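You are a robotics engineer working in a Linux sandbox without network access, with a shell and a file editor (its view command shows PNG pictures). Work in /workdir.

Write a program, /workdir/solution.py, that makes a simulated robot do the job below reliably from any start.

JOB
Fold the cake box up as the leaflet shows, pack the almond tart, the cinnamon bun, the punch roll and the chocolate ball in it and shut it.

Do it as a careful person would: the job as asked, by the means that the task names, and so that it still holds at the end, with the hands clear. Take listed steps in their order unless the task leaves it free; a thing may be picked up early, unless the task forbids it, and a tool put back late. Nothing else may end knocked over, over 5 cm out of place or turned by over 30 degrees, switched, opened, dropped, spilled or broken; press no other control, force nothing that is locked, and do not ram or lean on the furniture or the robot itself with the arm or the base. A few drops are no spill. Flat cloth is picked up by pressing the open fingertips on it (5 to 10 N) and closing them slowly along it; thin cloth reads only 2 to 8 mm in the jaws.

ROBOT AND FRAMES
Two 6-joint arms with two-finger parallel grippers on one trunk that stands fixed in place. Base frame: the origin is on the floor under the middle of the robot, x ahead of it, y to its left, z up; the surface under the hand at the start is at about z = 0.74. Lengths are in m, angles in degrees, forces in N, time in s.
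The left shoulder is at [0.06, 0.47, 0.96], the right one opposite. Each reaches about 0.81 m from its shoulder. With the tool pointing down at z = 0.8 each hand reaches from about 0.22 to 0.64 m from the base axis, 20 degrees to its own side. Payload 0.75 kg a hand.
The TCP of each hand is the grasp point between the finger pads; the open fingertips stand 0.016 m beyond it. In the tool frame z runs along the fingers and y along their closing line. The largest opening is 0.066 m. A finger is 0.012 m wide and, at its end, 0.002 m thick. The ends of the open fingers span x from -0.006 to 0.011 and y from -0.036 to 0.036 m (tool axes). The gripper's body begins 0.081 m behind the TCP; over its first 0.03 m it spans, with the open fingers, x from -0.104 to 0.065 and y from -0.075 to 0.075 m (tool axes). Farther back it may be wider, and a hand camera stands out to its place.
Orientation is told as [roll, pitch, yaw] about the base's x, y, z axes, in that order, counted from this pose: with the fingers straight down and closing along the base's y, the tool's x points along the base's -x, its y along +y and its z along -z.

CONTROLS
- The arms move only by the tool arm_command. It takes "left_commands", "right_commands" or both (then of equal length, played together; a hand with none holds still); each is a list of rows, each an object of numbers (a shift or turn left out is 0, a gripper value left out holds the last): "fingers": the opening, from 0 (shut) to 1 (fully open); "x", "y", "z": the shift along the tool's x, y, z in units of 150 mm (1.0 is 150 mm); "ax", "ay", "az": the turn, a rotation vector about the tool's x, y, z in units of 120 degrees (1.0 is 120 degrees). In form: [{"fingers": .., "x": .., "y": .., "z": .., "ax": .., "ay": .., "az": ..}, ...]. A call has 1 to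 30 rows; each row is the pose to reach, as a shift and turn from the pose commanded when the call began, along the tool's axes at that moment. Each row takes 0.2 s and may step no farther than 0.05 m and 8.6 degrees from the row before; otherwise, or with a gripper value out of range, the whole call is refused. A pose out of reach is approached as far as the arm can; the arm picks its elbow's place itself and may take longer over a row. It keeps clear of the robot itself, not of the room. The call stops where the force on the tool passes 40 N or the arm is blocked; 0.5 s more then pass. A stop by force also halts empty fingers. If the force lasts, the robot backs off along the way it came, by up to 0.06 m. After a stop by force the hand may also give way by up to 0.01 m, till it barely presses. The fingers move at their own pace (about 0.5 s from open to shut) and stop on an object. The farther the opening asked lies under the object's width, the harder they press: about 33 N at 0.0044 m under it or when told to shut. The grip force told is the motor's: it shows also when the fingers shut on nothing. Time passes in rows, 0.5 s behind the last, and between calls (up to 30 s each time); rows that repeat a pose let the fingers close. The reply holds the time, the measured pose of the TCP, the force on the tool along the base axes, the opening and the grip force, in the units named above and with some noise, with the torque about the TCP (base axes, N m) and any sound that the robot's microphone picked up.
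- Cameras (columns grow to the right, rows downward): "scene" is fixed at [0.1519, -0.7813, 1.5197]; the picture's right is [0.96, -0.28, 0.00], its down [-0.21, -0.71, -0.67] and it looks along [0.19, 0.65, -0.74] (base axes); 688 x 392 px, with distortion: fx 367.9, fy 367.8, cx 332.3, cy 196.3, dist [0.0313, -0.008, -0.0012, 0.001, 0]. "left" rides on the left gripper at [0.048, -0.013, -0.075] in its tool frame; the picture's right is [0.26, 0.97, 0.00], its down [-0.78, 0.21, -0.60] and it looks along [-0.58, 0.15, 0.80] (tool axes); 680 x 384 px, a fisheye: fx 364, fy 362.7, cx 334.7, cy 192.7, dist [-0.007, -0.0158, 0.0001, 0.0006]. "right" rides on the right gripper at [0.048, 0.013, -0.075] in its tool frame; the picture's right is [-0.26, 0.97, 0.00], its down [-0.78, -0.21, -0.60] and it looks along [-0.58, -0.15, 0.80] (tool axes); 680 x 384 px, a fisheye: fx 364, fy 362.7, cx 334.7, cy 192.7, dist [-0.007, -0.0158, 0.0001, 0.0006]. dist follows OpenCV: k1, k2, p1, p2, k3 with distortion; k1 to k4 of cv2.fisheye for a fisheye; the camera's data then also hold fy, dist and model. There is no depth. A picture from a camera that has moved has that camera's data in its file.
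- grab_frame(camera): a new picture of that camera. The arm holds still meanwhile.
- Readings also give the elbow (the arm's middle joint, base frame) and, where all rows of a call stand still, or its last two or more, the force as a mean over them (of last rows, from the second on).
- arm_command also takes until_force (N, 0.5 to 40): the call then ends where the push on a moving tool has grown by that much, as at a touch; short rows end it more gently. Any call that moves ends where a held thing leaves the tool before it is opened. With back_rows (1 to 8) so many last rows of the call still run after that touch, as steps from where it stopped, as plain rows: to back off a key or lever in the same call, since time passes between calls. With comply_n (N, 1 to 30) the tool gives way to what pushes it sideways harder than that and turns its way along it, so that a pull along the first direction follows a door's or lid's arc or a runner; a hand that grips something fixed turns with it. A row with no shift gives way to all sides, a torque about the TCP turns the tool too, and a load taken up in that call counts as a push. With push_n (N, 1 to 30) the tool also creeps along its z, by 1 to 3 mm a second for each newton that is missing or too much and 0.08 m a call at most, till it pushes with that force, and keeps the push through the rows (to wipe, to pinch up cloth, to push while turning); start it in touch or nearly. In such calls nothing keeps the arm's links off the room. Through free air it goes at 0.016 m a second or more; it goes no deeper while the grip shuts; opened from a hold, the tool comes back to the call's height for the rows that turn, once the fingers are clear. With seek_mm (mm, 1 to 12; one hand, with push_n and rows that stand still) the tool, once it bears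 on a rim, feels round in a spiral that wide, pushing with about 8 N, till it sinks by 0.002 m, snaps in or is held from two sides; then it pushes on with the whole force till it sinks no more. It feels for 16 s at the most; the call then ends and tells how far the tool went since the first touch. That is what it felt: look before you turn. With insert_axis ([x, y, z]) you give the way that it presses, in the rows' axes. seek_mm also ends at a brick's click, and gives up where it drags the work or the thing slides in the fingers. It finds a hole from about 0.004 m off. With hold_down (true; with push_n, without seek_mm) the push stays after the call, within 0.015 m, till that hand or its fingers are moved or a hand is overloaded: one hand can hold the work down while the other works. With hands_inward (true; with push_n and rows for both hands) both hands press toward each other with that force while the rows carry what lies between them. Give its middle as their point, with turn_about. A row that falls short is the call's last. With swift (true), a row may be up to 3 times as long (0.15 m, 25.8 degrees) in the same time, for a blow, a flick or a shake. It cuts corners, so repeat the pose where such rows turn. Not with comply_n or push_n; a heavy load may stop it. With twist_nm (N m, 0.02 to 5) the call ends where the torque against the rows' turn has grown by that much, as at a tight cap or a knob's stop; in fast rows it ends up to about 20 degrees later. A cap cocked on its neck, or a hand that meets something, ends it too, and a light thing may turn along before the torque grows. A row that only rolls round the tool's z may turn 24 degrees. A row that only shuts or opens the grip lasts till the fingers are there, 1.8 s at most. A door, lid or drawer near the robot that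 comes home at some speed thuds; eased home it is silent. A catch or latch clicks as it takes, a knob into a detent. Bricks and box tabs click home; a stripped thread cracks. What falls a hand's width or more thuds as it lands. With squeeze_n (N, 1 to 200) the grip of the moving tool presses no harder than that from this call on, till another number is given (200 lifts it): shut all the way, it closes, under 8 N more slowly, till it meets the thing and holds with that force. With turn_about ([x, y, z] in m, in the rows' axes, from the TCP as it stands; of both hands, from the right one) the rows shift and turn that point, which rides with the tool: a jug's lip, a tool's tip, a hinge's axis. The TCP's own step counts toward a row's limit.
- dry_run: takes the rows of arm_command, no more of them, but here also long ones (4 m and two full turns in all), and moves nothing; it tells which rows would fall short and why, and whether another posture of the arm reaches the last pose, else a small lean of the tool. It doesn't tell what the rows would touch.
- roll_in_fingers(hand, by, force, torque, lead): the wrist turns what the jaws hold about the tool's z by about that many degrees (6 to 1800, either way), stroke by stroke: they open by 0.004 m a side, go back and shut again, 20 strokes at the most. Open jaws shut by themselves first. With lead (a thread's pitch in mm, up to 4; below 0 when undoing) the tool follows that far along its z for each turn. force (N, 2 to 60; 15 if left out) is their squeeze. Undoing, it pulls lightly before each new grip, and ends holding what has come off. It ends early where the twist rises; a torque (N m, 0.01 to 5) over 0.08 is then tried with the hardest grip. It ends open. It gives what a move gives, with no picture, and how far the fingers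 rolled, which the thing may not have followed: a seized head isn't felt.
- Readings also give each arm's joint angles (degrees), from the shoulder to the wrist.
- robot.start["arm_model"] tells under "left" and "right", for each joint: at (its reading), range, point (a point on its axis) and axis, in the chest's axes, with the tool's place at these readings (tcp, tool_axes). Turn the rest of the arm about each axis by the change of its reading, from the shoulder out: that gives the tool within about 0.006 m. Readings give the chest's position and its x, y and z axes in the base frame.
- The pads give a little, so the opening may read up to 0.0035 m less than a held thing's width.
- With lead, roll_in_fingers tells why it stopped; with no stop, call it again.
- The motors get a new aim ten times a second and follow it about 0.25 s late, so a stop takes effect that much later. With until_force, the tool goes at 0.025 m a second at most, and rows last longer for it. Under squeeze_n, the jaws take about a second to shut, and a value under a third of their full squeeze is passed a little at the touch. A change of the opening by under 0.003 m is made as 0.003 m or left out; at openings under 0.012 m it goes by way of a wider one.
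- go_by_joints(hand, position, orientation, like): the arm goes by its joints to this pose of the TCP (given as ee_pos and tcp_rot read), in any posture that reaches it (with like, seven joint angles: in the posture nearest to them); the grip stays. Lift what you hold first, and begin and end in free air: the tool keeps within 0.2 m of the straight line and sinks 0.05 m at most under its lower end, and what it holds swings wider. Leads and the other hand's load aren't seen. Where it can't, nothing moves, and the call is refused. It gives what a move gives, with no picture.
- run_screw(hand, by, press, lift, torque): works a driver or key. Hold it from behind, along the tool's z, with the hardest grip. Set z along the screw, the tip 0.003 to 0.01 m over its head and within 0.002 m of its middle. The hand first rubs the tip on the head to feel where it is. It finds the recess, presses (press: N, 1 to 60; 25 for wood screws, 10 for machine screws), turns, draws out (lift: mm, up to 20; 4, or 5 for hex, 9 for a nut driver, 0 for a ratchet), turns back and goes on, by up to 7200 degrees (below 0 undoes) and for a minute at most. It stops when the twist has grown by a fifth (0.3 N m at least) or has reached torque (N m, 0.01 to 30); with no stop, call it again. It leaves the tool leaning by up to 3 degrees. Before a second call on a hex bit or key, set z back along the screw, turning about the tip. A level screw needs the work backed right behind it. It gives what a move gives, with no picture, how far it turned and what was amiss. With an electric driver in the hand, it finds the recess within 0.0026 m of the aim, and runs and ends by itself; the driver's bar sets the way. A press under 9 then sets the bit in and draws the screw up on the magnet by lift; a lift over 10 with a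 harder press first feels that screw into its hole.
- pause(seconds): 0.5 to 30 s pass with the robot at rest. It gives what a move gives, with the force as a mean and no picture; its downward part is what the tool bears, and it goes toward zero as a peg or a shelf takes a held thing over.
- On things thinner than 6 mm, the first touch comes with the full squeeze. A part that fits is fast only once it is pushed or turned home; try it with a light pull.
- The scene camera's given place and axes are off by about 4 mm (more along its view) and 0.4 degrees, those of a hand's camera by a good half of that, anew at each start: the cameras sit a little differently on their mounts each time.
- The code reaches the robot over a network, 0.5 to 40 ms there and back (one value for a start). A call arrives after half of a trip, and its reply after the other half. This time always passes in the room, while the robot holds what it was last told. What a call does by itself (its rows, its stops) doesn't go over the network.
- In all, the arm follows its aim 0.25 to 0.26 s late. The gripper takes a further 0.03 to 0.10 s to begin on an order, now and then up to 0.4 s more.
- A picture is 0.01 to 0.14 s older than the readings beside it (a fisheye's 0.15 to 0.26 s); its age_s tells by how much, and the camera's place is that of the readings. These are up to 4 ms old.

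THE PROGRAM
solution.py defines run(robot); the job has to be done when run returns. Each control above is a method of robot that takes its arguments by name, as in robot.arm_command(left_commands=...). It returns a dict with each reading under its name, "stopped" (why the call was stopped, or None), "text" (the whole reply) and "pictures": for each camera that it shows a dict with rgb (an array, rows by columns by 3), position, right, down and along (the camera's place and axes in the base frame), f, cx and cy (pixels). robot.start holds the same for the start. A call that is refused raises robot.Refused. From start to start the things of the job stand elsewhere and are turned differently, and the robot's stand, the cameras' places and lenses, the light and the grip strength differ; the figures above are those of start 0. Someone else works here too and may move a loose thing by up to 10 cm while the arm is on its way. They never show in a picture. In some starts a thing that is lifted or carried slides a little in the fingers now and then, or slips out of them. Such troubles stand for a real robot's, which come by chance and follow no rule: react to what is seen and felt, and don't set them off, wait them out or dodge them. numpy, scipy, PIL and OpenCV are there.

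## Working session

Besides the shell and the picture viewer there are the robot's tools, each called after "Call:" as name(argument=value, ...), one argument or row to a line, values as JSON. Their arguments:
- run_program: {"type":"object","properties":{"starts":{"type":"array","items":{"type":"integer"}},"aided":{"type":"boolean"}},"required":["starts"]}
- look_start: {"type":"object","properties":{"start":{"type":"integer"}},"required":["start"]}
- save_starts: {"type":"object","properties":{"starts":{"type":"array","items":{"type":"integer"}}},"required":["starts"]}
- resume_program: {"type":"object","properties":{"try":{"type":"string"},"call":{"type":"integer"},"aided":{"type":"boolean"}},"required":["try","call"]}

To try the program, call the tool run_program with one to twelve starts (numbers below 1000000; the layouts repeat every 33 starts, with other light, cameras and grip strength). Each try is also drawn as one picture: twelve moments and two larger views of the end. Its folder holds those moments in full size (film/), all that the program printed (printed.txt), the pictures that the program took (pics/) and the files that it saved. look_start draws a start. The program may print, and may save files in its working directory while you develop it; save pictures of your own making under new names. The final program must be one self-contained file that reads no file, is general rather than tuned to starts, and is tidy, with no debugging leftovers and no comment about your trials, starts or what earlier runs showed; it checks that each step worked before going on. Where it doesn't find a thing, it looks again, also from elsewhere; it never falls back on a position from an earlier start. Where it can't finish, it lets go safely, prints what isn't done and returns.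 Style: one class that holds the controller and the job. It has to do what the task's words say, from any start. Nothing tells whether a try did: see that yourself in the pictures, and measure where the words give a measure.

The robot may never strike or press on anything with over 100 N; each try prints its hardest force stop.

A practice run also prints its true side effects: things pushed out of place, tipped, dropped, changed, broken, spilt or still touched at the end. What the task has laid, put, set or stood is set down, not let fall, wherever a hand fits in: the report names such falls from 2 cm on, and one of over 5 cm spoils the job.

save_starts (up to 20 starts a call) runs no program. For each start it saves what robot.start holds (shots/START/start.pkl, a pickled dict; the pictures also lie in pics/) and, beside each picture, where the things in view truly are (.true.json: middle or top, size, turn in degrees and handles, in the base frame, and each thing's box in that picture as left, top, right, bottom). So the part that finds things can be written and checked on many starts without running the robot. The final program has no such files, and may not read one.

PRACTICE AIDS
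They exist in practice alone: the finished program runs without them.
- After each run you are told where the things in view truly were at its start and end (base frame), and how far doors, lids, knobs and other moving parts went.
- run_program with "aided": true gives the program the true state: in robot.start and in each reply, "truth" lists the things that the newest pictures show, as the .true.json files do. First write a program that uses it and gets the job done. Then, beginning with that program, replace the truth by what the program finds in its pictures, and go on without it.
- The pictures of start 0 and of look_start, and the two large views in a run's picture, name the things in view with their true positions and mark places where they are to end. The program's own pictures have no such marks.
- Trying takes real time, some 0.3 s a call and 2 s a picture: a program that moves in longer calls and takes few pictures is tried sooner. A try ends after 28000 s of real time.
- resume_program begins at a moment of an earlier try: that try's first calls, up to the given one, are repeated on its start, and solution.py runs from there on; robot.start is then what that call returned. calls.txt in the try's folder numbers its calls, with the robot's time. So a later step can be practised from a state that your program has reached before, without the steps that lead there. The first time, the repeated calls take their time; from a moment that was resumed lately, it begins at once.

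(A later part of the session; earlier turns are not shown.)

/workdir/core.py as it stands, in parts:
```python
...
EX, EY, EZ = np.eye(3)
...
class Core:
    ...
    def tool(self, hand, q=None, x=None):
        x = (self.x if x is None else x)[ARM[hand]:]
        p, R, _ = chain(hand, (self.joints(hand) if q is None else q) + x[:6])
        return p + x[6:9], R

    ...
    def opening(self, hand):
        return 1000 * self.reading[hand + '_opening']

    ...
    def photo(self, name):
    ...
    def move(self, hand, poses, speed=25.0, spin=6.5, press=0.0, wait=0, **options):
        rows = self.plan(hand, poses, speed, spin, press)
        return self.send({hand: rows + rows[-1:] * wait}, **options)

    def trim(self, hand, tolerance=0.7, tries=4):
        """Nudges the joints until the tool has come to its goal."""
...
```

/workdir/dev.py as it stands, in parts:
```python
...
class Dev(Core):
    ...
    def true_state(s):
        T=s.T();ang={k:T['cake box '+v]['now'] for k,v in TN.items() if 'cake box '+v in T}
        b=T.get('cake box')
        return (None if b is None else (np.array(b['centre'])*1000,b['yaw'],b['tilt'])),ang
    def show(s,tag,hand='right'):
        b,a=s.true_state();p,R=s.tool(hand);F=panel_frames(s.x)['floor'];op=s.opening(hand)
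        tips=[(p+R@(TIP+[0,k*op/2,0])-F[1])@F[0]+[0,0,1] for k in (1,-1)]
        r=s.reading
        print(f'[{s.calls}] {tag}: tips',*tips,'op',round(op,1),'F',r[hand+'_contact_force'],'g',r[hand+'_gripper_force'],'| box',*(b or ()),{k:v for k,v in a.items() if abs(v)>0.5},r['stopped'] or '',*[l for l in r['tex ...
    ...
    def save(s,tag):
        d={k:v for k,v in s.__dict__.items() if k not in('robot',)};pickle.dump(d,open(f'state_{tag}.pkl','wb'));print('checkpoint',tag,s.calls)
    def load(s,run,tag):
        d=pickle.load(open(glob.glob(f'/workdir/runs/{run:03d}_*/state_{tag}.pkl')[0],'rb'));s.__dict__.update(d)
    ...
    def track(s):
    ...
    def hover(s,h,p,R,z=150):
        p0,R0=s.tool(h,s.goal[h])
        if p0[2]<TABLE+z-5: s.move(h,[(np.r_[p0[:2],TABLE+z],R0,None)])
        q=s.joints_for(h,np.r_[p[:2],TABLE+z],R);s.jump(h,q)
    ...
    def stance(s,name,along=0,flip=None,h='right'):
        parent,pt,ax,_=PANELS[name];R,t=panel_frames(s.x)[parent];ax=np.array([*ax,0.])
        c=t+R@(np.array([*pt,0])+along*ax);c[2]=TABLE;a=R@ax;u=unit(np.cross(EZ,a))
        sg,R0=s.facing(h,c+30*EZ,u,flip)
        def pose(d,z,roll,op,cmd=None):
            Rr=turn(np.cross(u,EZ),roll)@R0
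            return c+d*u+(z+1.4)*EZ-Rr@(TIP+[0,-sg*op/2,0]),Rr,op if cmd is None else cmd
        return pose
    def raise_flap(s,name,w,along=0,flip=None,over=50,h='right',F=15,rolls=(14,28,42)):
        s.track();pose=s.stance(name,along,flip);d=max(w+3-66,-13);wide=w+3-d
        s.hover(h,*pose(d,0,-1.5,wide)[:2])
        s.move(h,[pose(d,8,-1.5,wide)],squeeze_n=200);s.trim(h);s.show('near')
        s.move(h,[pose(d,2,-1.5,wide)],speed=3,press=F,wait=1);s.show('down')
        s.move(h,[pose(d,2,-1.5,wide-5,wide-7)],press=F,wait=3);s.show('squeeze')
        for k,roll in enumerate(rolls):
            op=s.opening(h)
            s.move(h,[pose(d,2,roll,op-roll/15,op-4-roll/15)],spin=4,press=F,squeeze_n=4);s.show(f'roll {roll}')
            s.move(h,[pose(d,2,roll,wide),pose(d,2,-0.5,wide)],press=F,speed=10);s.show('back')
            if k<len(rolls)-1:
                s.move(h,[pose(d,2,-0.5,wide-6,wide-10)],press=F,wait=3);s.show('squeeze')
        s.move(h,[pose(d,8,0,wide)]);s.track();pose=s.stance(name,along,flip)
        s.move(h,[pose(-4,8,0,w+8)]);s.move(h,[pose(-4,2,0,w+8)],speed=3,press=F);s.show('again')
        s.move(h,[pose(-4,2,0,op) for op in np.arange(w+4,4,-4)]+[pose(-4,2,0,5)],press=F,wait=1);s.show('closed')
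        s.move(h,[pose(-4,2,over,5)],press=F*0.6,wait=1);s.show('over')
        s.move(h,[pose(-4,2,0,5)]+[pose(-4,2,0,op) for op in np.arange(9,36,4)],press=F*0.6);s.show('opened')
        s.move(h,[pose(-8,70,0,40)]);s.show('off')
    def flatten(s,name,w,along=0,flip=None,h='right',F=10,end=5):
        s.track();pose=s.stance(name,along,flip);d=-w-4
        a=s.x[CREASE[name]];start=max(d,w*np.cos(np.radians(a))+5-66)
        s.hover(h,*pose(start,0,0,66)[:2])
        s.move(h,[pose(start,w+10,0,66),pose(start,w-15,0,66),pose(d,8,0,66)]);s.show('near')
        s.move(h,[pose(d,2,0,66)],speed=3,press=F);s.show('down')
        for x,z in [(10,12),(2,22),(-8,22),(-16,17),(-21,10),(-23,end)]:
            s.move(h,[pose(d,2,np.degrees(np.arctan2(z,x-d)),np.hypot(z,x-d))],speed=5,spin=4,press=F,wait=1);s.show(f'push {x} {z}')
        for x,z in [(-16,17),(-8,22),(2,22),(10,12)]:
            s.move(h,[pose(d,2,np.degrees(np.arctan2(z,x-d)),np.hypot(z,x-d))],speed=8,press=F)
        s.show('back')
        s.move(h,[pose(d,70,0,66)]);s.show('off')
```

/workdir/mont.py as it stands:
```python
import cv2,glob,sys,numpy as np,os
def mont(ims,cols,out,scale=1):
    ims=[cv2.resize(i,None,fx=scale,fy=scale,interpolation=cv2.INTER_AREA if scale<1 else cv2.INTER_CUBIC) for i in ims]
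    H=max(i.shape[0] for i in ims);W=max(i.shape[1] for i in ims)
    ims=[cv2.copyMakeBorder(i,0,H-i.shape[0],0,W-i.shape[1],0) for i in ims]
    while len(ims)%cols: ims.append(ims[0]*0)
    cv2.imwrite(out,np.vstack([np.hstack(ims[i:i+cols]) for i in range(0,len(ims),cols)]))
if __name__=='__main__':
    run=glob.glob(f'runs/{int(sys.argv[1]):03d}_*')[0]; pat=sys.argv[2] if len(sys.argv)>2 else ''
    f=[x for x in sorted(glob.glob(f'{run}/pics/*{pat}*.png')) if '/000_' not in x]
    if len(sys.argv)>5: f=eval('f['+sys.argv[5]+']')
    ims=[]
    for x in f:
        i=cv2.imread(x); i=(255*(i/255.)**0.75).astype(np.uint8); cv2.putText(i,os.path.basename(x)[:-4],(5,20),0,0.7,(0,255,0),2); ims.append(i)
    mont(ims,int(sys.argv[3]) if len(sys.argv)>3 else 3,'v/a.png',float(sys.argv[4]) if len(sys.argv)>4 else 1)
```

```bash
cd /workdir; head -44 runs/018_start12/printed.txt
```

```text
[39] near: tips [138.9   0.4   7.7] [72.9  0.3  9.4] op 66.0 F [3.4, 4.0, -4.9] g 0.0 | box [ 430. -204.  741.] 166.0 0 {} 
[40] down: tips [140.2   3.3   1.8] [74.5  2.9  3.4] op 65.7 F [-0.2, 0.6, 14.4] g 0.1 | box [ 430. -204.  741.] 166.0 0 {} 
[41] squeeze: tips [136.    2.6   1.9] [76.   2.3  3.3] op 60.1 F [-7.3, -7.0, 13.5] g 4.4 | box [ 429. -203.  741.] 166.0 0 {} 
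[42] roll 14: tips [128.9   2.1  17. ] [76.   1.9  3.8] op 54.5 F [-5.7, -5.3, 9.7] g 0.0 | box [ 430. -202.  741.] 166.0 0 {} 
[43] back: tips [138.7   0.2   2.9] [72.7  0.6  3.4] op 66.0 F [4.3, 2.8, 7.5] g 0.1 | box [ 432. -202.  741.] 166.0 0 {} 
[44] squeeze: tips [133.7   0.9   2.8] [74.9  0.6  3.4] op 58.8 F [-4.9, -4.1, 11.3] g 5.2 | box [ 432. -202.  741.] 166.0 0 {} 
[45] roll 28: tips [122.3   1.2  28.1] [75.3  0.8  3.6] op 53.0 F [-8.3, -5.2, 10.0] g 0.1 | box [ 432. -202.  741.] 166.0 0 {} 
[46] back: tips [139.   -0.9   3.1] [73.  -0.9  3.5] op 66.0 F [4.4, 3.9, 6.9] g 0.1 | box [ 434. -201.  741.] 166.0 0 {} 
[47] squeeze: tips [133.4  -0.5   3.1] [75.2 -0.8  3.6] op 58.2 F [-6.7, -6.3, 12.6] g 3.0 | box [ 432. -201.  741.] 166.0 0 {} 
[48] roll 42: tips [114.3  -0.5  37.8] [75.7 -0.9  4.1] op 51.2 F [-8.4, -4.9, 11.9] g 0.1 | box [ 432. -201.  741.] 166.0 0 {} 
[49] back: tips [139.8  -1.9   2.8] [73.8 -2.   3.5] op 66.0 F [4.7, 5.0, 3.5] g 0.1 | box [ 434. -200.  741.] 166.0 0 {} 
[52] again: tips [139.7  -1.    3.2] [79.1 -1.4  3.3] op 60.6 F [-0.3, -1.7, 6.0] g 0.0 | box [ 433. -201.  741.] 167.0 0 {} 
[53] closed: tips [91.   0.3  3.2] [84.2  0.3  3.2] op 6.8 F [-0.8, 0.4, 4.9] g 0.1 | box [ 432. -202.  741.] 167.0 0 {} 
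[54] over: tips [85.  -0.5  8.3] [81.6 -0.6  4.2] op 5.3 F [-9.5, -5.3, 12.2] g 0.1 | box [ 434. -201.  741.] 167.0 0 {} 
[55] opened: tips [108.1   2.4   3.7] [74.9  2.8  3.7] op 33.2 F [6.5, 2.9, 0.5] g 0.1 | box [ 424. -200.  741.] 168.0 0 {} 
[56] off: tips [112.2   0.3  72.1] [72.1  0.3 72.3] op 40.1 F [2.3, 2.6, -3.4] g 0.1 | box [ 423. -200.  741.] 168.0 0 {} 
checkpoint a 57
[60] near: tips [92.9 -0.3 10.6] [26.9 -0.2 10.3] op 66.0 F [-4.6, -3.9, 1.6] g 0.0 | box [ 423. -200.  741.] 168.0 0 {} 
[61] down: tips [92.2 -0.9  3.5] [26.5 -0.9  3.4] op 65.7 F [-2.8, -1.3, 6.7] g 0.0 | box [ 423. -200.  741.] 168.0 0 {} 
[62] push 10 12: tips [91.4 -0.4 14.8] [26.3 -0.9  3.4] op 66.0 F [-4.6, -3.3, 7.0] g 0.1 | box [ 423. -200.  741.] 168.0 0 {} 
[63] push 2 22: tips [86.  -0.  25.5] [27.5 -0.5  3.6] op 62.5 F [-6.7, -4.3, 8.4] g 0.0 | box [ 422. -199.  741.] 168.0 0 {} 
[64] push -8 22: tips [77.6 -0.8 25.4] [30.1 -0.9  3.6] op 52.2 F [-9.5, -4.4, 8.4] g 0.1 | box [ 421. -199.  741.] 168.0 0 {} 
[65] push -16 17: tips [70.9 -0.9 21.2] [29.7 -1.   3.8] op 44.7 F [4.4, 3.6, 4.3] g 0.1 | box [ 421. -199.  741.] 168.0 0 {} 
[66] push -21 10: tips [66.7 -0.5 14.2] [30.9 -0.6  3.6] op 37.3 F [3.9, 3.4, 4.6] g 0.1 | box [ 421. -199.  741.] 168.0 0 {} 
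[67] push -23 5: tips [65.  -0.4  8.7] [31.7 -0.6  3.5] op 33.7 F [2.5, 4.2, 5.7] g 0.0 | box [ 420. -199.  741.] 168.0 0 {} 
[71] back: tips [89.9 -0.3 14.7] [25.1 -0.3  3.4] op 65.8 F [7.6, 4.2, 1.8] g 0.2 | box [ 426. -200.  741.] 168.0 0 {} 
[72] off: tips [93.8  0.2 70.9] [28.1  0.  70.6] op 65.7 F [5.2, 4.7, -2.1] g 0.0 | box [ 425. -201.  741.] 168.0 0 {} 
checkpoint b 73
[80] near: tips [-72.1  -0.5   9.7] [-137.8   -0.9    7.8] op 65.7 F [8.3, 3.3, -3.6] g 0.0 | box [ 425. -201.  741.] 168.0 0 {} 
[81] down: tips [-69.5   2.1   2.8] [-135.     1.8    0.7] op 65.5 F [-4.7, -0.9, 9.4] g 0.1 | box [ 425. -201.  741.] 168.0 0 {} 
[82] squeeze: tips [-72.6   2.1   2.9] [-133.3    1.8    1. ] op 60.7 F [5.5, 1.6, 7.0] g 4.0 | box [ 424. -200.  741.] 168.0 0 {} 
[83] roll 14: tips [-73.    1.8   3.1] [-127.3    1.9   16.3] op 55.9 F [4.7, 2.0, 8.5] g 0.0 | box [ 424. -200.  741.] 168.0 0 {} 
[84] back: tips [-70.9   1.7   2.7] [-136.8    1.2    2. ] op 65.9 F [-7.5, -4.4, 7.9] g 0.1 | box [ 422. -200.  741.] 168.0 0 {} 
[85] squeeze: tips [-73.2   1.4   2.9] [-132.5    1.6    2.3] op 59.3 F [7.9, 2.3, 7.1] g 5.2 | box [ 423. -200.  741.] 168.0 0 {} 
[86] roll 28: tips [-73.4   1.1   3.8] [-121.3    1.5   29. ] op 54.1 F [1.9, 2.6, 10.1] g 0.1 | box [ 423. -200.  741.] 168.0 0 {} 
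[87] back: tips [-71.6   1.3   2.7] [-137.6    0.9    1.9] op 66.0 F [-8.0, -4.2, 9.3] g 0.0 | box [ 421. -200.  741.] 168.0 0 {} 
[88] squeeze: tips [-73.1   1.2   2.4] [-132.6    1.4    1.8] op 59.5 F [2.1, 0.5, 8.6] g 7.0 | box [ 423. -200.  741.] 168.0 0 {} 
[89] roll 42: tips [-72.1   0.4   3.9] [-112.3    0.8   39.2] op 53.5 F [0.2, 1.0, 10.8] g 0.0 | box [ 423. -200.  741.] 168.0 0 {} 
[90] back: tips [-72.3   0.1   2.8] [-137.5   -0.     2.2] op 65.3 F [-5.4, -0.8, 8.4] g 0.1 | box [ 422. -200.  741.] 168.0 0 {} 
[93] again: tips [-76.7   1.6   2.6] [-138.3    1.8    2.3] op 61.6 F [-0.3, 0.3, 9.2] g 0.9 | box [ 422. -200.  741.] 168.0 0 {} 
[94] closed: tips [-80.9   3.6   2.8] [-89.8   3.6   2.8] op 8.9 F [-3.0, -2.6, 8.8] g 1.7 | box [ 421. -202.  741.] 168.0 0 {} 
[95] over: tips [-81.9   2.3   4.1] [-84.6   2.3   7.3] op 4.2 F [0.5, 0.0, 8.0] g 0.2 | box [ 420. -202.  741.] 168.0 0 {} 
[96] opened: tips [-75.7  -1.3   2.9] [-108.5   -1.5    2.6] op 32.8 F [-10.5, -4.5, 7.9] g 0.1 | box [ 427. -200.  741.] 168.0 0 {} 
[97] off: tips [-75.4  -1.   73.5] [-115.2   -1.3   73.6] op 39.8 F [0.5, -0.7, -4.8] g 0.0 | box [ 430. -200.  741.] 167.0 0 {} 
```

```bash
cd /workdir; cat > solution.py <<'E'
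import sys;sys.path.insert(0,'/workdir')
from dev import *
def run(robot):
    s=Dev(robot);s.load(8,'low');h='right'
    s.move(h,[(s.tool(h)[0]+100*EZ,s.tool(h)[1],66)]);s.photo('scene')
    w=52.1
    for d,F,sq,roll0,spin,mode in [(-11,20,7,-1.7,4,0),(-6,20,7,-1.7,4,0),(-6,20,9,-1.7,4,0),(-6,20,9,-1.7,1.5,0),(-6,20,9,-1.7,8,0),(-11,20,7,-1.7,4,8),(-6,20,7,-1.7,4,8),(-4,25,8,-1.7,4,0),(-6,12,7,-1.7,4,0),(-6,20,9,-2.1,4,0),(-6,20,9,-1.2,4,0)]:
        s.track();pose=s.stance('side+');wide=w+3-d
        s.move(h,[pose(d,20,roll0,wide),pose(d,6,roll0,wide)],squeeze_n=200);s.trim(h)
        s.move(h,[pose(d,2,roll0,wide)],speed=3,press=F,wait=1)
        s.move(h,[pose(d,2,roll0,wide-5,wide-sq)],press=F,wait=3);s.show(f'{d,F,sq,roll0,spin,mode} squeeze')
        if mode: s.move(h,[pose(d,2,45,wide-5,0)],spin=spin,press=F,squeeze_n=mode)
        else: s.move(h,[pose(d,2,45,wide-5,wide-sq)],spin=spin,press=F)
        s.show('   roll')
        s.move(h,[pose(d,2,45,66)],press=F,wait=1,squeeze_n=200);s.move(h,[pose(d,2,0,66)],press=F);s.move(h,[pose(d,50,0,66)])
        print('   set',s.true_state()[1]['side+'])
        s.track();pose=s.stance('side+')
        s.move(h,[pose(-40,50,0,66),pose(-40,5,0,66)]);s.move(h,[pose(-40,2,0,66)],press=8);s.move(h,[pose(-40,40,0,66)]);print('   flat',s.true_state()[1]['side+'])
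E
```

```text
(no output)
```

Call:
resume_program(
  try="008_start12",
  call=30,
  aided=true,
)

```text
start 12: the program ran to its end; ended at 237 s after 157 calls; force stops 0; side effects: none; picture: runs/019_start12/film.png
truly, at the start (base frame, m): cake box middle [0.43, -0.204, 0.741], turned 166.0 degrees; almond tart middle [0.461, 0.078, 0.752], turned -9.0 degrees; cake box inside top [0.43, -0.205, 0.742], turned 166.0 degrees; cinnamon bun middle [0.375, 0.073, 0.753], turned 63.0 degrees; punch roll middle [0.327, 0.167, 0.752], turned -82.0 degrees; chocolate ball middle [0.531, 0.148, 0.756], turned -118.0 degrees; cake box right side middle [0.324, -0.177, 0.741], turned to -0.0 degrees (shut 90.0, open 0.0); cake box front wall middle [0.457, -0.094, 0.741], turned to -0.0 degrees (shut 90.0, open 0.0); cake box right front ear middle [0.351, -0.067, 0.741], turned to -0.0 degrees (shut 90.0, open 0.0); cake box back wall middle [0.403, -0.314, 0.741], turned to -0.0 degrees (shut 90.0, open 0.0); cake box right back ear middle [0.297, -0.287, 0.741], turned to 0.0 degrees (shut 90.0, open 0.0); cake box wall top middle [0.464, -0.066, 0.741], turned to -0.0 degrees (shut 90.0, open 0.0); cake box left side middle [0.536, -0.23, 0.741], turned to -0.0 degrees (shut 90.0, open 0.0); cake box inner wall middle [0.471, -0.039, 0.741], turned to -0.0 degrees (shut 90.0, open 0.0); cake box left front ear middle [0.563, -0.119, 0.741], turned to -0.0 degrees (shut 90.0, open 0.0); cake box left back ear middle [0.509, -0.339, 0.741], turned to 0.0 degrees (shut 90.0, open 0.0)
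truly, at the end (base frame, m): cake box middle [0.442, -0.224, 0.741], turned 169.0 degrees; almond tart middle [0.461, 0.078, 0.752], turned -9.0 degrees; cake box inside top [0.442, -0.225, 0.742], turned 169.0 degrees; cinnamon bun middle [0.375, 0.073, 0.753], turned 63.0 degrees; punch roll middle [0.327, 0.167, 0.752], turned -82.0 degrees; chocolate ball middle [0.531, 0.148, 0.756], turned -118.0 degrees; cake box right side middle [0.335, -0.203, 0.747], turned to 12.9 degrees (shut 90.0, open 0.0); cake box right front ear middle [0.358, -0.091, 0.747], turned to 0.0 degrees (shut 90.0, open 0.0); cake box right back ear middle [0.314, -0.314, 0.747], turned to 0.0 degrees (shut 90.0, open 0.0); cake box front wall middle [0.464, -0.113, 0.741], turned to 0.1 degrees (shut 90.0, open 0.0); cake box back wall middle [0.42, -0.335, 0.741], turned to -0.0 degrees (shut 90.0, open 0.0); cake box wall top middle [0.47, -0.085, 0.741], turned to -0.0 degrees (shut 90.0, open 0.0); cake box inner wall middle [0.475, -0.058, 0.741], turned to -0.0 degrees (shut 90.0, open 0.0); cake box left side middle [0.55, -0.245, 0.741], turned to 0.1 degrees (shut 90.0, open 0.0); cake box left front ear middle [0.571, -0.134, 0.741], turned to 0.1 degrees (shut 90.0, open 0.0); cake box left back ear middle [0.528, -0.356, 0.741], turned to 0.0 degrees (shut 90.0, open 0.0)
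truly, parts that move: cake box right side turns from 90 (shut) to 0 (open) degrees: -0 at the start, -0 to 62.9 on the way, 12.9 at the end; cake box front wall turns from 90 (shut) to 0 (open) degrees: -0 at the start, -0 to 0.2 on the way, 0.1 at the end; cake box right front ear turns from 90 (shut) to 0 (open) degrees: -0 at the start, -0 to -0 on the way, 0 at the end; cake box back wall turns from 90 (shut) to 0 (open) degrees: -0 at the start, -0 to 1 on the way, -0 at the end; cake box right back ear turns from 90 (shut) to 0 (open) degrees: 0 at the start, 0 to 0 on the way, 0 at the end; cake box wall top turns from 90 (shut) to 0 (open) degrees: -0 at the start, -0 to -0 on the way, -0 at the end; cake box left side turns from 90 (shut) to 0 (open) degrees: -0 at the start, -0 to 0.1 on the way, 0.1 at the end; cake box inner wall turns from 90 (shut) to 0 (open) degrees: -0 at the start, -0 to -0 on the way, -0 at the end
set 28.2
   flat 12.6
[96] (-6, 20, 9, -1.7, 8, 0) squeeze: tips [134.6   1.7   2. ] [81.7  1.4  3.3] op 52.9 F [-6.1, -4.5, 15.7] g 3.1 | box [ 427. -210.  741.] 168.0 0 {'side+': 13.0, 'wing+': 0.6} 
[97]    roll: tips [116.9   1.4  38.8] [80.9  1.2  3.8] op 50.2 F [-11.0, -6.2, 17.5] g 0.0 | box [ 427. -210.  741.] 168.0 0 {'side+': 61.5} 
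   set 27.3
   flat 12.5
[110] (-11, 20, 7, -1.7, 4, 8) squeeze: tips [134.6   2.1   2.1] [76.   2.   3.5] op 58.6 F [-4.7, -3.7, 13.9] g 0.0 | box [ 428. -213.  741.] 168.0 0 {'side+': 13.0, 'wing+': 0.6} 
[111]    roll: tips [111.5   0.5  37.4] [77.8 -0.1  4.6] op 47.1 F [-10.2, -5.8, 13.2] g 9.8 | box [ 436. -214.  741.] 167.0 0 {'side+': 58.5, 'wing+': 0.6} 
   set 24.9
   flat 12.4
[124] (-6, 20, 7, -1.7, 4, 8) squeeze: tips [134.    1.8   1.7] [79.9  1.9  3.2] op 54.1 F [-7.7, -4.3, 20.2] g 0.8 | box [ 437. -214.  741.] 167.0 0 {'side+': 12.8, 'wing+': 0.6} 
[125]    roll: tips [115.    0.9  37.3] [81.2  0.4  4.4] op 47.1 F [-11.0, -5.9, 17.2] g 10.0 | box [ 442. -214.  741.] 167.0 0 {'side+': 58.5, 'wing+': 0.6} 
   set 25.9
   flat 12.5
[138] (-4, 25, 8, -1.7, 4, 0) squeeze: tips [133.7  -0.1   1.6] [80.  -0.   3.2] op 53.7 F [-4.5, -2.8, 18.6] g 10.0 | box [ 442. -215.  741.] 167.0 0 {'side+': 12.7, 'wing+': 0.7} 
[139]    roll: tips [115.9   0.4  38.4] [79.6  0.1  3.7] op 50.2 F [-10.7, -6.0, 21.5] g 0.1 | box [ 442. -214.  741.] 168.0 0 {'side+': 62.6} 
   set 28.3
   flat 12.6
[152] (-6, 12, 7, -1.7, 4, 0) squeeze: tips [134.1   0.    2.1] [79.9 -0.1  3.4] op 54.2 F [-5.0, -2.8, 10.6] g 0.4 | box [ 440. -219.  741.] 168.0 0 {'side+': 13.2, 'wing+': 0.7} 
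[153]    roll: tips [116.6  -0.6  41.6] [78.6 -0.6  4.1] op 53.4 F [-9.3, -5.3, 11.9] g 0.1 | box [ 441. -218.  741.] 168.0 0 {'side+': 55.3} 
   set 22.2
   flat 12.9
[166] (-6, 20, 9, -2.1, 4, 0) squeeze: tips [135.5  -1.4   1.6] [84.  -1.9  3.4] op 51.5 F [-6.9, -3.6, 17.0] g 0.0 | box [ 440. -220.  741.] 168.0 0 {'side+': 13.0, 'wing+': 0.7} 
[167]    roll: tips [119.1  -1.4  38.5] [83.3 -2.   3.9] op 49.8 F [-11.1, -3.8, 15.4] g 0.1 | box [ 441. -220.  741.] 168.0 0 {'side+': 59.0} 
   set 23.9
   flat 12.5
[180] (-6, 20, 9, -1.2, 4, 0) squeeze: tips [134.3   1.8   2.3] [79.8  1.6  3.2] op 54.5 F [-5.4, -3.4, 19.8] g 9.0 | box [ 441. -222.  741.] 168.0 0 {'side+': 13.1, 'wing+': 0.7} 
[181]    roll: tips [115.5   1.6  39.3] [79.1  1.4  4.1] op 50.7 F [-11.0, -5.5, 16.7] g 0.1 | box [ 441. -222.  741.] 168.0 0 {'side+': 62.9} 
   set 28.7
   flat 12.9
```

```bash
cd /workdir; head -34 runs/019_start12/printed.txt
```

```text
[39] (-11, 20, 7, -1.7, 4, 0) squeeze: tips [136.3  -1.    1.4] [75.4 -0.8  3.2] op 60.9 F [-3.9, -1.6, 11.7] g 6.6 | box [ 429. -203.  741.] 166.0 0 {} 
[40]    roll: tips [116.   -0.7  43.8] [74.9 -1.   4. ] op 57.2 F [-8.6, -3.1, 14.3] g 0.1 | box [ 429. -203.  741.] 166.0 0 {'side+': 5.6} 
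   set 5.6
   flat 5.1
[53] (-6, 20, 7, -1.7, 4, 0) squeeze: tips [135.8  -0.1   1.5] [79.9 -0.4  3.2] op 56.0 F [-4.5, -2.0, 14.4] g 7.4 | box [ 427. -206.  741.] 167.0 0 {'side+': 5.1} 
[54]    roll: tips [117.7   0.1  40.7] [79.5 -0.4  3.9] op 53.0 F [-10.2, -6.2, 18.1] g 0.2 | box [ 427. -205.  741.] 167.0 0 {'side+': 55.3} 
   set 23.1
   flat 11.5
[67] (-6, 20, 9, -1.7, 4, 0) squeeze: tips [134.9   3.1   1.8] [82.3  3.   3.2] op 52.6 F [-6.7, -6.0, 16.6] g 2.7 | box [ 426. -207.  741.] 167.0 0 {'side+': 12.3} 
[68]    roll: tips [116.1   1.1  38.6] [80.1  0.9  3.9] op 50.0 F [-9.6, -5.8, 14.8] g 0.0 | box [ 428. -205.  741.] 167.0 0 {'side+': 60.8} 
   set 27.2
   flat 12.4
[81] (-6, 20, 9, -1.7, 1.5, 0) squeeze: tips [134.2   2.5   2.1] [81.1  2.3  3.3] op 53.1 F [-4.7, -3.0, 16.1] g 4.7 | box [ 427. -209.  741.] 167.0 0 {'side+': 13.0, 'wing+': 0.6} 
[83]    roll: tips [116.    1.3  39.2] [79.9  1.2  4.2] op 50.3 F [-11.1, -4.9, 16.2] g 0.0 | box [ 428. -208.  741.] 167.0 0 {'side+': 61.7} 
   set 28.2
   flat 12.6
[96] (-6, 20, 9, -1.7, 8, 0) squeeze: tips [134.6   1.7   2. ] [81.7  1.4  3.3] op 52.9 F [-6.1, -4.5, 15.7] g 3.1 | box [ 427. -210.  741.] 168.0 0 {'side+': 13.0, 'wing+': 0.6} 
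[97]    roll: tips [116.9   1.4  38.8] [80.9  1.2  3.8] op 50.2 F [-11.0, -6.2, 17.5] g 0.0 | box [ 427. -210.  741.] 168.0 0 {'side+': 61.5} 
   set 27.3
   flat 12.5
[110] (-11, 20, 7, -1.7, 4, 8) squeeze: tips [134.6   2.1   2.1] [76.   2.   3.5] op 58.6 F [-4.7, -3.7, 13.9] g 0.0 | box [ 428. -213.  741.] 168.0 0 {'side+': 13.0, 'wing+': 0.6} 
[111]    roll: tips [111.5   0.5  37.4] [77.8 -0.1  4.6] op 47.1 F [-10.2, -5.8, 13.2] g 9.8 | box [ 436. -214.  741.] 167.0 0 {'side+': 58.5, 'wing+': 0.6} 
   set 24.9
   flat 12.4
[124] (-6, 20, 7, -1.7, 4, 8) squeeze: tips [134.    1.8   1.7] [79.9  1.9  3.2] op 54.1 F [-7.7, -4.3, 20.2] g 0.8 | box [ 437. -214.  741.] 167.0 0 {'side+': 12.8, 'wing+': 0.6} 
[125]    roll: tips [115.    0.9  37.3] [81.2  0.4  4.4] op 47.1 F [-11.0, -5.9, 17.2] g 10.0 | box [ 442. -214.  741.] 167.0 0 {'side+': 58.5, 'wing+': 0.6} 
   set 25.9
   flat 12.5
[138] (-4, 25, 8, -1.7, 4, 0) squeeze: tips [133.7  -0.1   1.6] [80.  -0.   3.2] op 53.7 F [-4.5, -2.8, 18.6] g 10.0 | box [ 442. -215.  741.] 167.0 0 {'side+': 12.7, 'wing+': 0.7} 
[139]    roll: tips [115.9   0.4  38.4] [79.6  0.1  3.7] op 50.2 F [-10.7, -6.0, 21.5] g 0.1 | box [ 442. -214.  741.] 168.0 0 {'side+': 62.6} 
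   set 28.3
   flat 12.6
[152] (-6, 12, 7, -1.7, 4, 0) squeeze: tips [134.1   0.    2.1] [79.9 -0.1  3.4] op 54.2 F [-5.0, -2.8, 10.6] g 0.4 | box [ 440. -219.  741.] 168.0 0 {'side+': 13.2, 'wing+': 0.7} 
[153]    roll: tips [116.6  -0.6  41.6] [78.6 -0.6  4.1] op 53.4 F [-9.3, -5.3, 11.9] g 0.1 | box [ 441. -218.  741.] 168.0 0 {'side+': 55.3} 
```

```bash
cd /workdir; python3 - <<'E'
s=open('dev.py').read()
old=s[s.index("    def raise_flap"):s.index("    def flatten")]
new='''    def grip(s,h): return s.reading[h+'_gripper_force']
    def raise_flap(s,name,w,along=0,flip=None,over=50,h='right',F=18,d=-9,shut=5,leave=True):
        s.track();pose=s.stance(name,along,flip);wide=w+3-d;r0=-np.degrees(1.85/wide)
        s.hover(h,*pose(d,0,r0,wide)[:2])
        s.move(h,[pose(d,20,r0,wide),pose(d,6,r0,wide)],squeeze_n=200);s.trim(h)
        s.move(h,[pose(d,2,r0,wide)],speed=3,press=F,wait=1);s.show('down')
        op=wide-3
        for k in range(5):
            while op>shut:
                op=max(shut,op-3.5)
                s.move(h,[pose(d,2,r0 if op>w-5 else 0,op+1,op)],press=F,wait=1)
                if s.grip(h)>3.5: break
            s.show(f'squeeze {op:.0f}')
            if op<=shut: break
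            held=s.opening(h);roll=45 if k else 24
            s.move(h,[pose(d,2,roll,held-1,op)],spin=5,press=F);s.show(f'roll {roll}')
            op=min(66,held+4)
            s.move(h,[pose(d,2,roll,op),pose(d,2,roll,op),pose(d,2,r0,op)],press=F);s.show('back')
            op-=2
        s.move(h,[pose(d,2,over,shut)],press=F*0.6,wait=1);s.show('over')
        s.move(h,[pose(d,2,10,shut)],press=F*0.6)
        s.move(h,[pose(d,4,0,shut),pose(d,5,0,40)],speed=6);s.show('opened')
        s.move(h,[pose(d,70,0,40)]);s.show('off')
'''
open('dev.py','w').write(s.replace(old,new))
E
cat > solution.py <<'E'
import sys;sys.path.insert(0,'/workdir')
from dev import *
def run(robot):
    s=Dev(robot);s.load(8,'low');h='right'
    s.move(h,[(s.tool(h)[0]+100*EZ,s.tool(h)[1],66)]);s.photo('scene')
    s.raise_flap('side+',52.1);s.photo('scene');s.save('a')
    s.flatten('side+',52.1);s.photo('scene');s.save('b')
    s.raise_flap('side-',52.1);s.photo('scene');s.save('c')
    s.flatten('side-',52.1,end=9);s.photo('scene');s.save('d')
E
```

```text
(no output)
```

Call:
resume_program(
  try="008_start12",
  call=30,
  aided=true,
)

```text
start 12: the program ran to its end; ended at 170 s after 106 calls; force stops 0; side effects: none; picture: runs/020_start12/film.png
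truly, at the start (base frame, m): cake box middle [0.43, -0.204, 0.741], turned 166.0 degrees; almond tart middle [0.461, 0.078, 0.752], turned -9.0 degrees; cake box inside top [0.43, -0.205, 0.742], turned 166.0 degrees; cinnamon bun middle [0.375, 0.073, 0.753], turned 63.0 degrees; punch roll middle [0.327, 0.167, 0.752], turned -82.0 degrees; chocolate ball middle [0.531, 0.148, 0.756], turned -118.0 degrees; cake box right side middle [0.324, -0.177, 0.741], turned to -0.0 degrees (shut 90.0, open 0.0); cake box front wall middle [0.457, -0.094, 0.741], turned to -0.0 degrees (shut 90.0, open 0.0); cake box right front ear middle [0.351, -0.067, 0.741], turned to -0.0 degrees (shut 90.0, open 0.0); cake box back wall middle [0.403, -0.314, 0.741], turned to -0.0 degrees (shut 90.0, open 0.0); cake box right back ear middle [0.297, -0.287, 0.741], turned to 0.0 degrees (shut 90.0, open 0.0); cake box wall top middle [0.464, -0.066, 0.741], turned to -0.0 degrees (shut 90.0, open 0.0); cake box left side middle [0.536, -0.23, 0.741], turned to -0.0 degrees (shut 90.0, open 0.0); cake box inner wall middle [0.471, -0.039, 0.741], turned to -0.0 degrees (shut 90.0, open 0.0); cake box left front ear middle [0.563, -0.119, 0.741], turned to -0.0 degrees (shut 90.0, open 0.0); cake box left back ear middle [0.509, -0.339, 0.741], turned to 0.0 degrees (shut 90.0, open 0.0)
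truly, at the end (base frame, m): cake box middle [0.432, -0.214, 0.741], turned 166.0 degrees; almond tart middle [0.461, 0.078, 0.752], turned -9.0 degrees; cake box inside top [0.432, -0.215, 0.742], turned 166.0 degrees; cinnamon bun middle [0.375, 0.073, 0.753], turned 63.0 degrees; punch roll middle [0.327, 0.167, 0.752], turned -82.0 degrees; chocolate ball middle [0.531, 0.148, 0.756], turned -118.0 degrees; cake box left side middle [0.523, -0.237, 0.765], turned to 67.3 degrees (shut 90.0, open 0.0); cake box left front ear middle [0.551, -0.126, 0.765], turned to 0.0 degrees (shut 90.0, open 0.0); cake box left back ear middle [0.496, -0.346, 0.765], turned to 0.2 degrees (shut 90.0, open 0.0); cake box front wall middle [0.46, -0.104, 0.741], turned to 0.0 degrees (shut 90.0, open 0.0); cake box back wall middle [0.405, -0.324, 0.741], turned to 0.0 degrees (shut 90.0, open 0.0); cake box wall top middle [0.467, -0.077, 0.741], turned to -0.0 degrees (shut 90.0, open 0.0); cake box right side middle [0.342, -0.191, 0.765], turned to 67.1 degrees (shut 90.0, open 0.0); cake box inner wall middle [0.474, -0.05, 0.741], turned to -0.0 degrees (shut 90.0, open 0.0); cake box leaflet middle [0.729, -0.165, 0.873], turned -95.0 degrees; cake box right front ear middle [0.369, -0.081, 0.765], turned to -0.0 degrees (shut 90.0, open 0.0)
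truly, parts that move: cake box right side turns from 90 (shut) to 0 (open) degrees: -0 at the start, -0 to 129.4 on the way, 67.1 at the end; cake box front wall turns from 90 (shut) to 0 (open) degrees: -0 at the start, -0 to 0.3 on the way, 0 at the end; cake box right front ear turns from 90 (shut) to 0 (open) degrees: -0 at the start, -0 to -0 on the way, -0 at the end; cake box back wall turns from 90 (shut) to 0 (open) degrees: -0 at the start, -0 to 0.1 on the way, 0 at the end; cake box right back ear turns from 90 (shut) to 0 (open) degrees: 0 at the start, 0 to 0 on the way, 0 at the end; cake box wall top turns from 90 (shut) to 0 (open) degrees: -0 at the start, -0.1 to -0 on the way, -0 at the end; cake box left side turns from 90 (shut) to 0 (open) degrees: -0 at the start, -0 to 130.4 on the way, 67.3 at the end; cake box inner wall turns from 90 (shut) to 0 (open) degrees: -0 at the start, -0 to -0 on the way, -0 at the end
.5 | box [ 462. -215.  741.] 160.0 0 {'side+': 67.7, 'side-': 21.2} 
[114] roll 45: tips [-73.6   0.1   3.6] [-105.4    0.6   35.2] op 44.9 F [0.0, -0.1, 15.8] g 2.8 | box [ 461. -215.  741.] 161.0 0 {'side+': 67.7, 'side-': 66.5} 
[115] back: tips [-73.5   0.8   2.4] [-123.4    0.6    0.9] op 49.9 F [-8.0, -2.4, 9.5] g 0.0 | box [ 461. -215.  741.] 161.0 0 {'side+': 67.7, 'side-': 30.3} 
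[116] over: tips [-77.5   3.6   3.4] [-80.7   3.6   7.2] op 5.0 F [2.1, 0.0, 9.8] g 0.1 | box [ 465. -223.  741.] 162.0 0 {'side+': 67.3, 'side-': 130.4} 
[118] opened: tips [-74.2   0.5   6.1] [-114.2    0.4    6.1] op 40.0 F [-11.3, -4.4, 1.5] g 0.1 | box [ 460. -222.  741.] 163.0 0 {'side+': 67.3, 'side-': 67.4} 
[119] off: tips [-73.8   0.9  71.6] [-113.8    0.8   71.6] op 40.0 F [-1.0, 0.2, -3.6] g 0.0 | box [ 460. -222.  741.] 163.0 0 {'side+': 67.3, 'side-': 67.4} 
checkpoint c 120
[123] near: tips [-29.4   0.8   9.2] [-95.4   0.6   9.4] op 66.0 F [2.2, 0.0, 2.7] g 0.1 | box [ 455. -220.  741.] 164.0 0 {'side+': 67.3, 'side-': 67.6} 
[124] down: tips [-27.2   2.    2.8] [-93.2   2.3   2.6] op 66.0 F [4.6, 0.8, 12.0] g 0.0 | box [ 454. -220.  741.] 164.0 0 {'side+': 67.3, 'side-': 67.7} 
[125] push 10 12: tips [-27.1   2.    3.2] [-92.1   2.5  14.3] op 66.0 F [6.8, 3.0, 5.5] g 0.1 | box [ 454. -220.  741.] 164.0 0 {'side+': 67.3, 'side-': 77.5} 
[126] push 2 22: tips [-28.1   1.8   3.6] [-85.9   2.5  25.1] op 61.7 F [7.7, 3.5, 3.0] g 0.2 | box [ 453. -220.  741.] 164.0 0 {'side+': 67.2, 'side-': 89.0} 
[127] push -8 22: tips [-29.6   2.8   4. ] [-77.1   3.3  25.6] op 52.2 F [7.3, 3.6, 3.4] g 0.0 | box [ 446. -219.  741.] 165.0 0 {'side+': 67.2, 'side-': 93.2} 
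[128] push -16 17: tips [-30.3   2.9   3.6] [-69.8   3.1  20.2] op 42.8 F [-3.7, -3.7, 5.7] g 0.1 | box [ 440. -218.  741.] 165.0 0 {'side+': 67.2, 'side-': 94.9} 
[129] push -21 10: tips [-30.9   2.9   3.4] [-65.9   2.9  13.5] op 36.4 F [-3.7, -2.9, 7.1] g 0.0 | box [ 437. -217.  741.] 166.0 0 {'side+': 67.2, 'side-': 93.9} 
[130] push -23 9: tips [-30.7   2.7   3.2] [-62.7   2.9  11.9] op 33.2 F [-4.3, -4.1, 6.3] g 0.1 | box [ 437. -217.  741.] 166.0 0 {'side+': 67.2, 'side-': 96.1} 
[134] back: tips [-25.    0.9   3.1] [-89.7   0.3  14.5] op 65.8 F [-9.4, -5.1, 9.3] g 0.5 | box [ 432. -214.  741.] 166.0 0 {'side+': 67.1, 'side-': 67.3} 
[135] off: tips [-27.5  -0.6  73.4] [-93.1  -1.   73.5] op 65.6 F [-0.2, 0.3, -5.0] g 0.1 | box [ 432. -214.  741.] 166.0 0 {'side+': 67.1, 'side-': 67.3} 
checkpoint d 136
```

```bash
cd /workdir; head -34 runs/020_start12/printed.txt
```

```text
[40] down: tips [140.1   2.9   1.5] [74.5  2.5  3.1] op 65.6 F [-0.2, 1.1, 15.8] g 0.2 | box [ 430. -204.  741.] 166.0 0 {} 
[41] squeeze 58: tips [136.3   3.2   1.8] [76.3  2.9  3.3] op 60.0 F [-7.1, -4.6, 12.8] g 7.5 | box [ 429. -203.  741.] 166.0 0 {} 
[42] roll 24: tips [128.1   3.1  26.2] [76.4  2.7  3.5] op 56.4 F [-8.5, -4.7, 13.6] g 0.0 | box [ 429. -203.  741.] 166.0 0 {'side+': 5.4} 
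[43] back: tips [139.6   1.3   1.5] [75.3  1.5  3.2] op 64.3 F [2.6, 1.8, 8.4] g 0.0 | box [ 430. -203.  741.] 166.0 0 {'side+': 5.4} 
[45] squeeze 55: tips [135.9   1.8   1.9] [78.1  1.4  3.2] op 57.8 F [-7.7, -5.3, 13.7] g 7.9 | box [ 429. -202.  741.] 166.0 0 {'side+': 6.0} 
[46] roll 45: tips [115.5   0.1  41.5] [76.7 -0.1  3.9] op 54.1 F [-10.1, -4.7, 15.6] g 0.1 | box [ 432. -201.  741.] 166.0 0 {'side+': 52.7} 
[47] back: tips [137.9  -1.    1.8] [75.8 -1.1  3.5] op 62.1 F [5.0, 5.0, 8.3] g 0.2 | box [ 433. -201.  741.] 166.0 0 {'side+': 22.2} 
[51] squeeze 46: tips [127.4  -0.1   3.3] [80.3 -0.6  3.1] op 47.1 F [-8.4, -3.5, 15.9] g 4.7 | box [ 432. -201.  741.] 167.0 0 {'side+': 25.3} 
[52] roll 45: tips [111.1  -1.   35. ] [79.4 -1.3  3.9] op 44.4 F [-10.6, -5.0, 16.4] g 0.1 | box [ 433. -201.  741.] 166.0 0 {'side+': 72.3} 
[53] back: tips [129.   -2.    1.9] [77.8 -2.3  3.2] op 51.2 F [3.1, 5.6, 7.5] g 0.0 | box [ 435. -201.  741.] 166.0 0 {'side+': 29.0, 'wing+': 1.0} 
[65] squeeze 7: tips [83.3 -1.5  3.3] [81.3 -1.5  3.3] op 2.0 F [-3.9, -0.9, 12.1] g 6.6 | box [ 432. -200.  741.] 167.0 0 {'side+': 87.0} 
[66] roll 45: tips [82.9 -1.6  7.9] [78.4 -1.7  3.5] op 6.2 F [-11.7, -5.4, 18.7] g 0.0 | box [ 434. -200.  741.] 167.0 0 {'side+': 123.5} 
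[67] back: tips [83.7 -2.5  3.1] [77.8 -2.5  3.2] op 6.0 F [3.0, 3.7, 9.9] g 0.1 | box [ 435. -201.  741.] 166.0 0 {'side+': 79.6} 
[67] squeeze 4: tips [83.7 -2.5  3.1] [77.8 -2.5  3.2] op 6.0 F [3.0, 3.7, 9.9] g 0.1 | box [ 435. -201.  741.] 166.0 0 {'side+': 79.6} 
[68] over: tips [80.7 -1.8  7.9] [77.2 -1.8  3.8] op 5.4 F [-9.6, -2.4, 11.8] g 0.1 | box [ 435. -201.  741.] 167.0 0 {'side+': 129.4} 
[70] opened: tips [113.7   1.2   6.6] [73.6  1.3  6.6] op 40.1 F [6.0, 4.7, -4.3] g 0.2 | box [ 438. -204.  741.] 166.0 0 {'side+': 68.3, 'wing+': 1.0} 
[71] off: tips [114.1   1.3  70.4] [74.   1.6 70.4] op 40.1 F [-0.8, -0.9, -3.9] g 0.0 | box [ 438. -204.  741.] 166.0 0 {'side+': 68.3, 'wing+': 1.0} 
checkpoint a 72
[75] near: tips [95.1 -2.  10.2] [29.1 -1.9 10.1] op 66.0 F [-5.8, -2.3, 3.3] g 0.0 | box [ 442. -206.  741.] 165.0 0 {'side+': 68.6} 
[76] down: tips [93.4 -1.4  3.1] [27.6 -1.6  3.2] op 65.8 F [-4.2, -3.0, 7.1] g 0.0 | box [ 444. -206.  741.] 165.0 0 {'side+': 68.6} 
[77] push 10 12: tips [92.4 -1.2 14.9] [27.4 -1.6  3.4] op 66.0 F [-4.4, -3.0, 6.0] g 0.1 | box [ 444. -206.  741.] 165.0 0 {'side+': 78.5} 
[78] push 2 22: tips [86.8 -0.4 25.3] [29.  -1.   3.6] op 61.7 F [-6.9, -3.7, 6.3] g 0.0 | box [ 444. -206.  741.] 165.0 0 {'side+': 89.0} 
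[79] push -8 22: tips [77.1 -0.9 25. ] [29.7 -1.4  3.4] op 52.1 F [-8.8, -4.5, 8.8] g 0.0 | box [ 455. -210.  741.] 164.0 0 {'side+': 89.4} 
[80] push -16 17: tips [70.2 -1.  20.1] [31.1 -1.3  3.5] op 42.5 F [5.0, 4.5, 4.5] g 0.0 | box [ 466. -214.  741.] 162.0 0 {'side+': 86.1} 
[81] push -21 10: tips [67.  -0.4 13.5] [32.7 -0.6  3.5] op 35.7 F [3.1, 3.2, 5.6] g 0.1 | box [ 468. -215.  741.] 162.0 0 {'side+': 83.8} 
[82] push -23 5: tips [64.8 -0.8  8.4] [33.  -0.8  3.3] op 32.2 F [3.7, 3.6, 3.7] g 0.1 | box [ 468. -215.  741.] 162.0 0 {'side+': 80.6} 
[86] back: tips [90.6 -0.9 15.1] [25.6 -0.9  3.4] op 66.0 F [7.8, 4.3, 2.2] g 0.1 | box [ 471. -215.  741.] 162.0 0 {'side+': 68.3, 'wing+': 1.0} 
[87] off: tips [93.9  0.  71.8] [27.9 -0.  71.4] op 66.0 F [6.5, 5.8, -2.4] g 0.0 | box [ 470. -216.  741.] 162.0 0 {'side+': 68.2, 'wing+': 1.0} 
checkpoint b 88
[96] down: tips [-72.7   1.1   2.4] [-138.6    0.5    0.4] op 66.0 F [-0.6, 0.8, 12.1] g 0.0 | box [ 470. -216.  741.] 162.0 0 {'side+': 68.2} 
[97] squeeze 58: tips [-75.7   1.    2.5] [-135.1    0.6    1.1] op 59.4 F [10.8, 3.7, 7.6] g 4.6 | box [ 471. -216.  741.] 162.0 0 {'side+': 68.1, 'side-': 0.7} 
[98] roll 24: tips [-74.7   1.2   3.3] [-127.1    1.7   26.1] op 57.1 F [7.7, 3.2, 8.4] g 0.1 | box [ 470. -216.  741.] 162.0 0 {'side+': 68.1, 'side-': 0.8} 
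[99] back: tips [-73.5   1.8   2.5] [-136.8    1.6    0.6] op 63.3 F [-8.4, -3.0, 11.3] g 0.4 | box [ 469. -216.  741.] 162.0 0 {'side+': 68.0, 'side-': 0.8} 
[101] squeeze 54: tips [-76.9   1.7   2.5] [-132.2    1.7    0.9] op 55.3 F [10.9, 3.9, 7.6] g 4.8 | box [ 467. -216.  741.] 162.0 0 {'side+': 67.9, 'side-': 1.3} 
```

```bash
cd /workdir; ls runs/020_start12/film; sed -n 70,90p runs/020_start12/calls.txt | cut -c1-150; cat > solution.py <<'E'
import sys;sys.path.insert(0,'/workdir')
from dev import *
def run(robot):
    s=Dev(robot);s.photo('scene');s.photo('right')
E
```

```text
00_31s.png
01_33s.png
02_50s.png
03_61s.png
04_73s.png
05_91s.png
06_102s.png
07_114s.png
08_129s.png
09_145s.png
10_170s.png
11_170s.png
70 83.6 s arm_command
71 84.8 s arm_command
72 84.8 s grab_frame
73 86.0 s arm_command
74 86.8 s go_by_joints
75 88.5 s arm_command
76 89.5 s arm_command
77 90.8 s arm_command
78 92.1 s arm_command
79 93.3 s arm_command
80 94.2 s arm_command
81 95.3 s arm_command
82 96.5 s arm_command
83 97.6 s arm_command
84 98.9 s arm_command
85 99.6 s arm_command
86 100.5 s arm_command
87 101.7 s arm_command
88 101.7 s grab_frame
89 102.9 s arm_command
90 104.6 s go_by_joints
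```

Call:
resume_program(
  try="020_start12",
  call=79,
  aided=true,
)

```text
start 12: the program ran to its end; ended at 94 s after 3 calls; force stops 0; side effects: cake box is still touched; cake box right side is still touched; picture: runs/021_start12/film.png
truly, at the start (base frame, m): cake box middle [0.43, -0.204, 0.741], turned 166.0 degrees; almond tart middle [0.461, 0.078, 0.752], turned -9.0 degrees; cake box inside top [0.43, -0.205, 0.742], turned 166.0 degrees; cinnamon bun middle [0.375, 0.073, 0.753], turned 63.0 degrees; punch roll middle [0.327, 0.167, 0.752], turned -82.0 degrees; chocolate ball middle [0.531, 0.148, 0.756], turned -118.0 degrees; cake box right side middle [0.324, -0.177, 0.741], turned to -0.0 degrees (shut 90.0, open 0.0); cake box front wall middle [0.457, -0.094, 0.741], turned to -0.0 degrees (shut 90.0, open 0.0); cake box right front ear middle [0.351, -0.067, 0.741], turned to -0.0 degrees (shut 90.0, open 0.0); cake box back wall middle [0.403, -0.314, 0.741], turned to -0.0 degrees (shut 90.0, open 0.0); cake box right back ear middle [0.297, -0.287, 0.741], turned to 0.0 degrees (shut 90.0, open 0.0); cake box wall top middle [0.464, -0.066, 0.741], turned to -0.0 degrees (shut 90.0, open 0.0); cake box left side middle [0.536, -0.23, 0.741], turned to -0.0 degrees (shut 90.0, open 0.0); cake box inner wall middle [0.471, -0.039, 0.741], turned to -0.0 degrees (shut 90.0, open 0.0); cake box left front ear middle [0.563, -0.119, 0.741], turned to -0.0 degrees (shut 90.0, open 0.0); cake box left back ear middle [0.509, -0.339, 0.741], turned to 0.0 degrees (shut 90.0, open 0.0)
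truly, at the end (base frame, m): cake box middle [0.455, -0.21, 0.741], turned 164.0 degrees; almond tart middle [0.461, 0.078, 0.752], turned -9.0 degrees; cake box inside top [0.455, -0.211, 0.742], turned 164.0 degrees; cinnamon bun middle [0.375, 0.073, 0.753], turned 63.0 degrees; punch roll middle [0.327, 0.167, 0.752], turned -82.0 degrees; chocolate ball middle [0.531, 0.148, 0.756], turned -118.0 degrees; cake box right side middle [0.375, -0.186, 0.767], turned to 89.4 degrees (shut 90.0, open 0.0); cake box right front ear middle [0.407, -0.077, 0.767], turned to 0.0 degrees (shut 90.0, open 0.0); cake box right back ear middle [0.343, -0.294, 0.767], turned to 0.0 degrees (shut 90.0, open 0.0); cake box front wall middle [0.487, -0.101, 0.741], turned to 0.1 degrees (shut 90.0, open 0.0); cake box back wall middle [0.424, -0.318, 0.741], turned to 0.0 degrees (shut 90.0, open 0.0); cake box wall top middle [0.495, -0.074, 0.741], turned to -0.1 degrees (shut 90.0, open 0.0); cake box left side middle [0.561, -0.24, 0.741], turned to 0.1 degrees (shut 90.0, open 0.0); cake box inner wall middle [0.503, -0.047, 0.741], turned to -0.0 degrees (shut 90.0, open 0.0); cake box left front ear middle [0.592, -0.131, 0.741], turned to 0.3 degrees (shut 90.0, open 0.0); cake box left back ear middle [0.529, -0.348, 0.741], turned to 0.2 degrees (shut 90.0, open 0.0)
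truly, parts that move: cake box right side turns from 90 (shut) to 0 (open) degrees: -0 at the start, -0 to 129.4 on the way, 89.4 at the end; cake box front wall turns from 90 (shut) to 0 (open) degrees: -0 at the start, -0 to 0.3 on the way, 0.1 at the end; cake box right front ear turns from 90 (shut) to 0 (open) degrees: -0 at the start, -0 to -0 on the way, 0 at the end; cake box back wall turns from 90 (shut) to 0 (open) degrees: -0 at the start, -0 to 0.1 on the way, 0 at the end; cake box right back ear turns from 90 (shut) to 0 (open) degrees: 0 at the start, 0 to 0 on the way, 0 at the end; cake box wall top turns from 90 (shut) to 0 (open) degrees: -0 at the start, -0.1 to -0 on the way, -0.1 at the end; cake box left side turns from 90 (shut) to 0 (open) degrees: -0 at the start, -0 to 0.1 on the way, 0.1 at the end; cake box inner wall turns from 90 (shut) to 0 (open) degrees: -0 at the start, -0 to -0 on the way, -0 at the end
```

```bash
cd /workdir; python3 mont.py 21 '' 2 1.3 -2:
```

```text
(no output)
```

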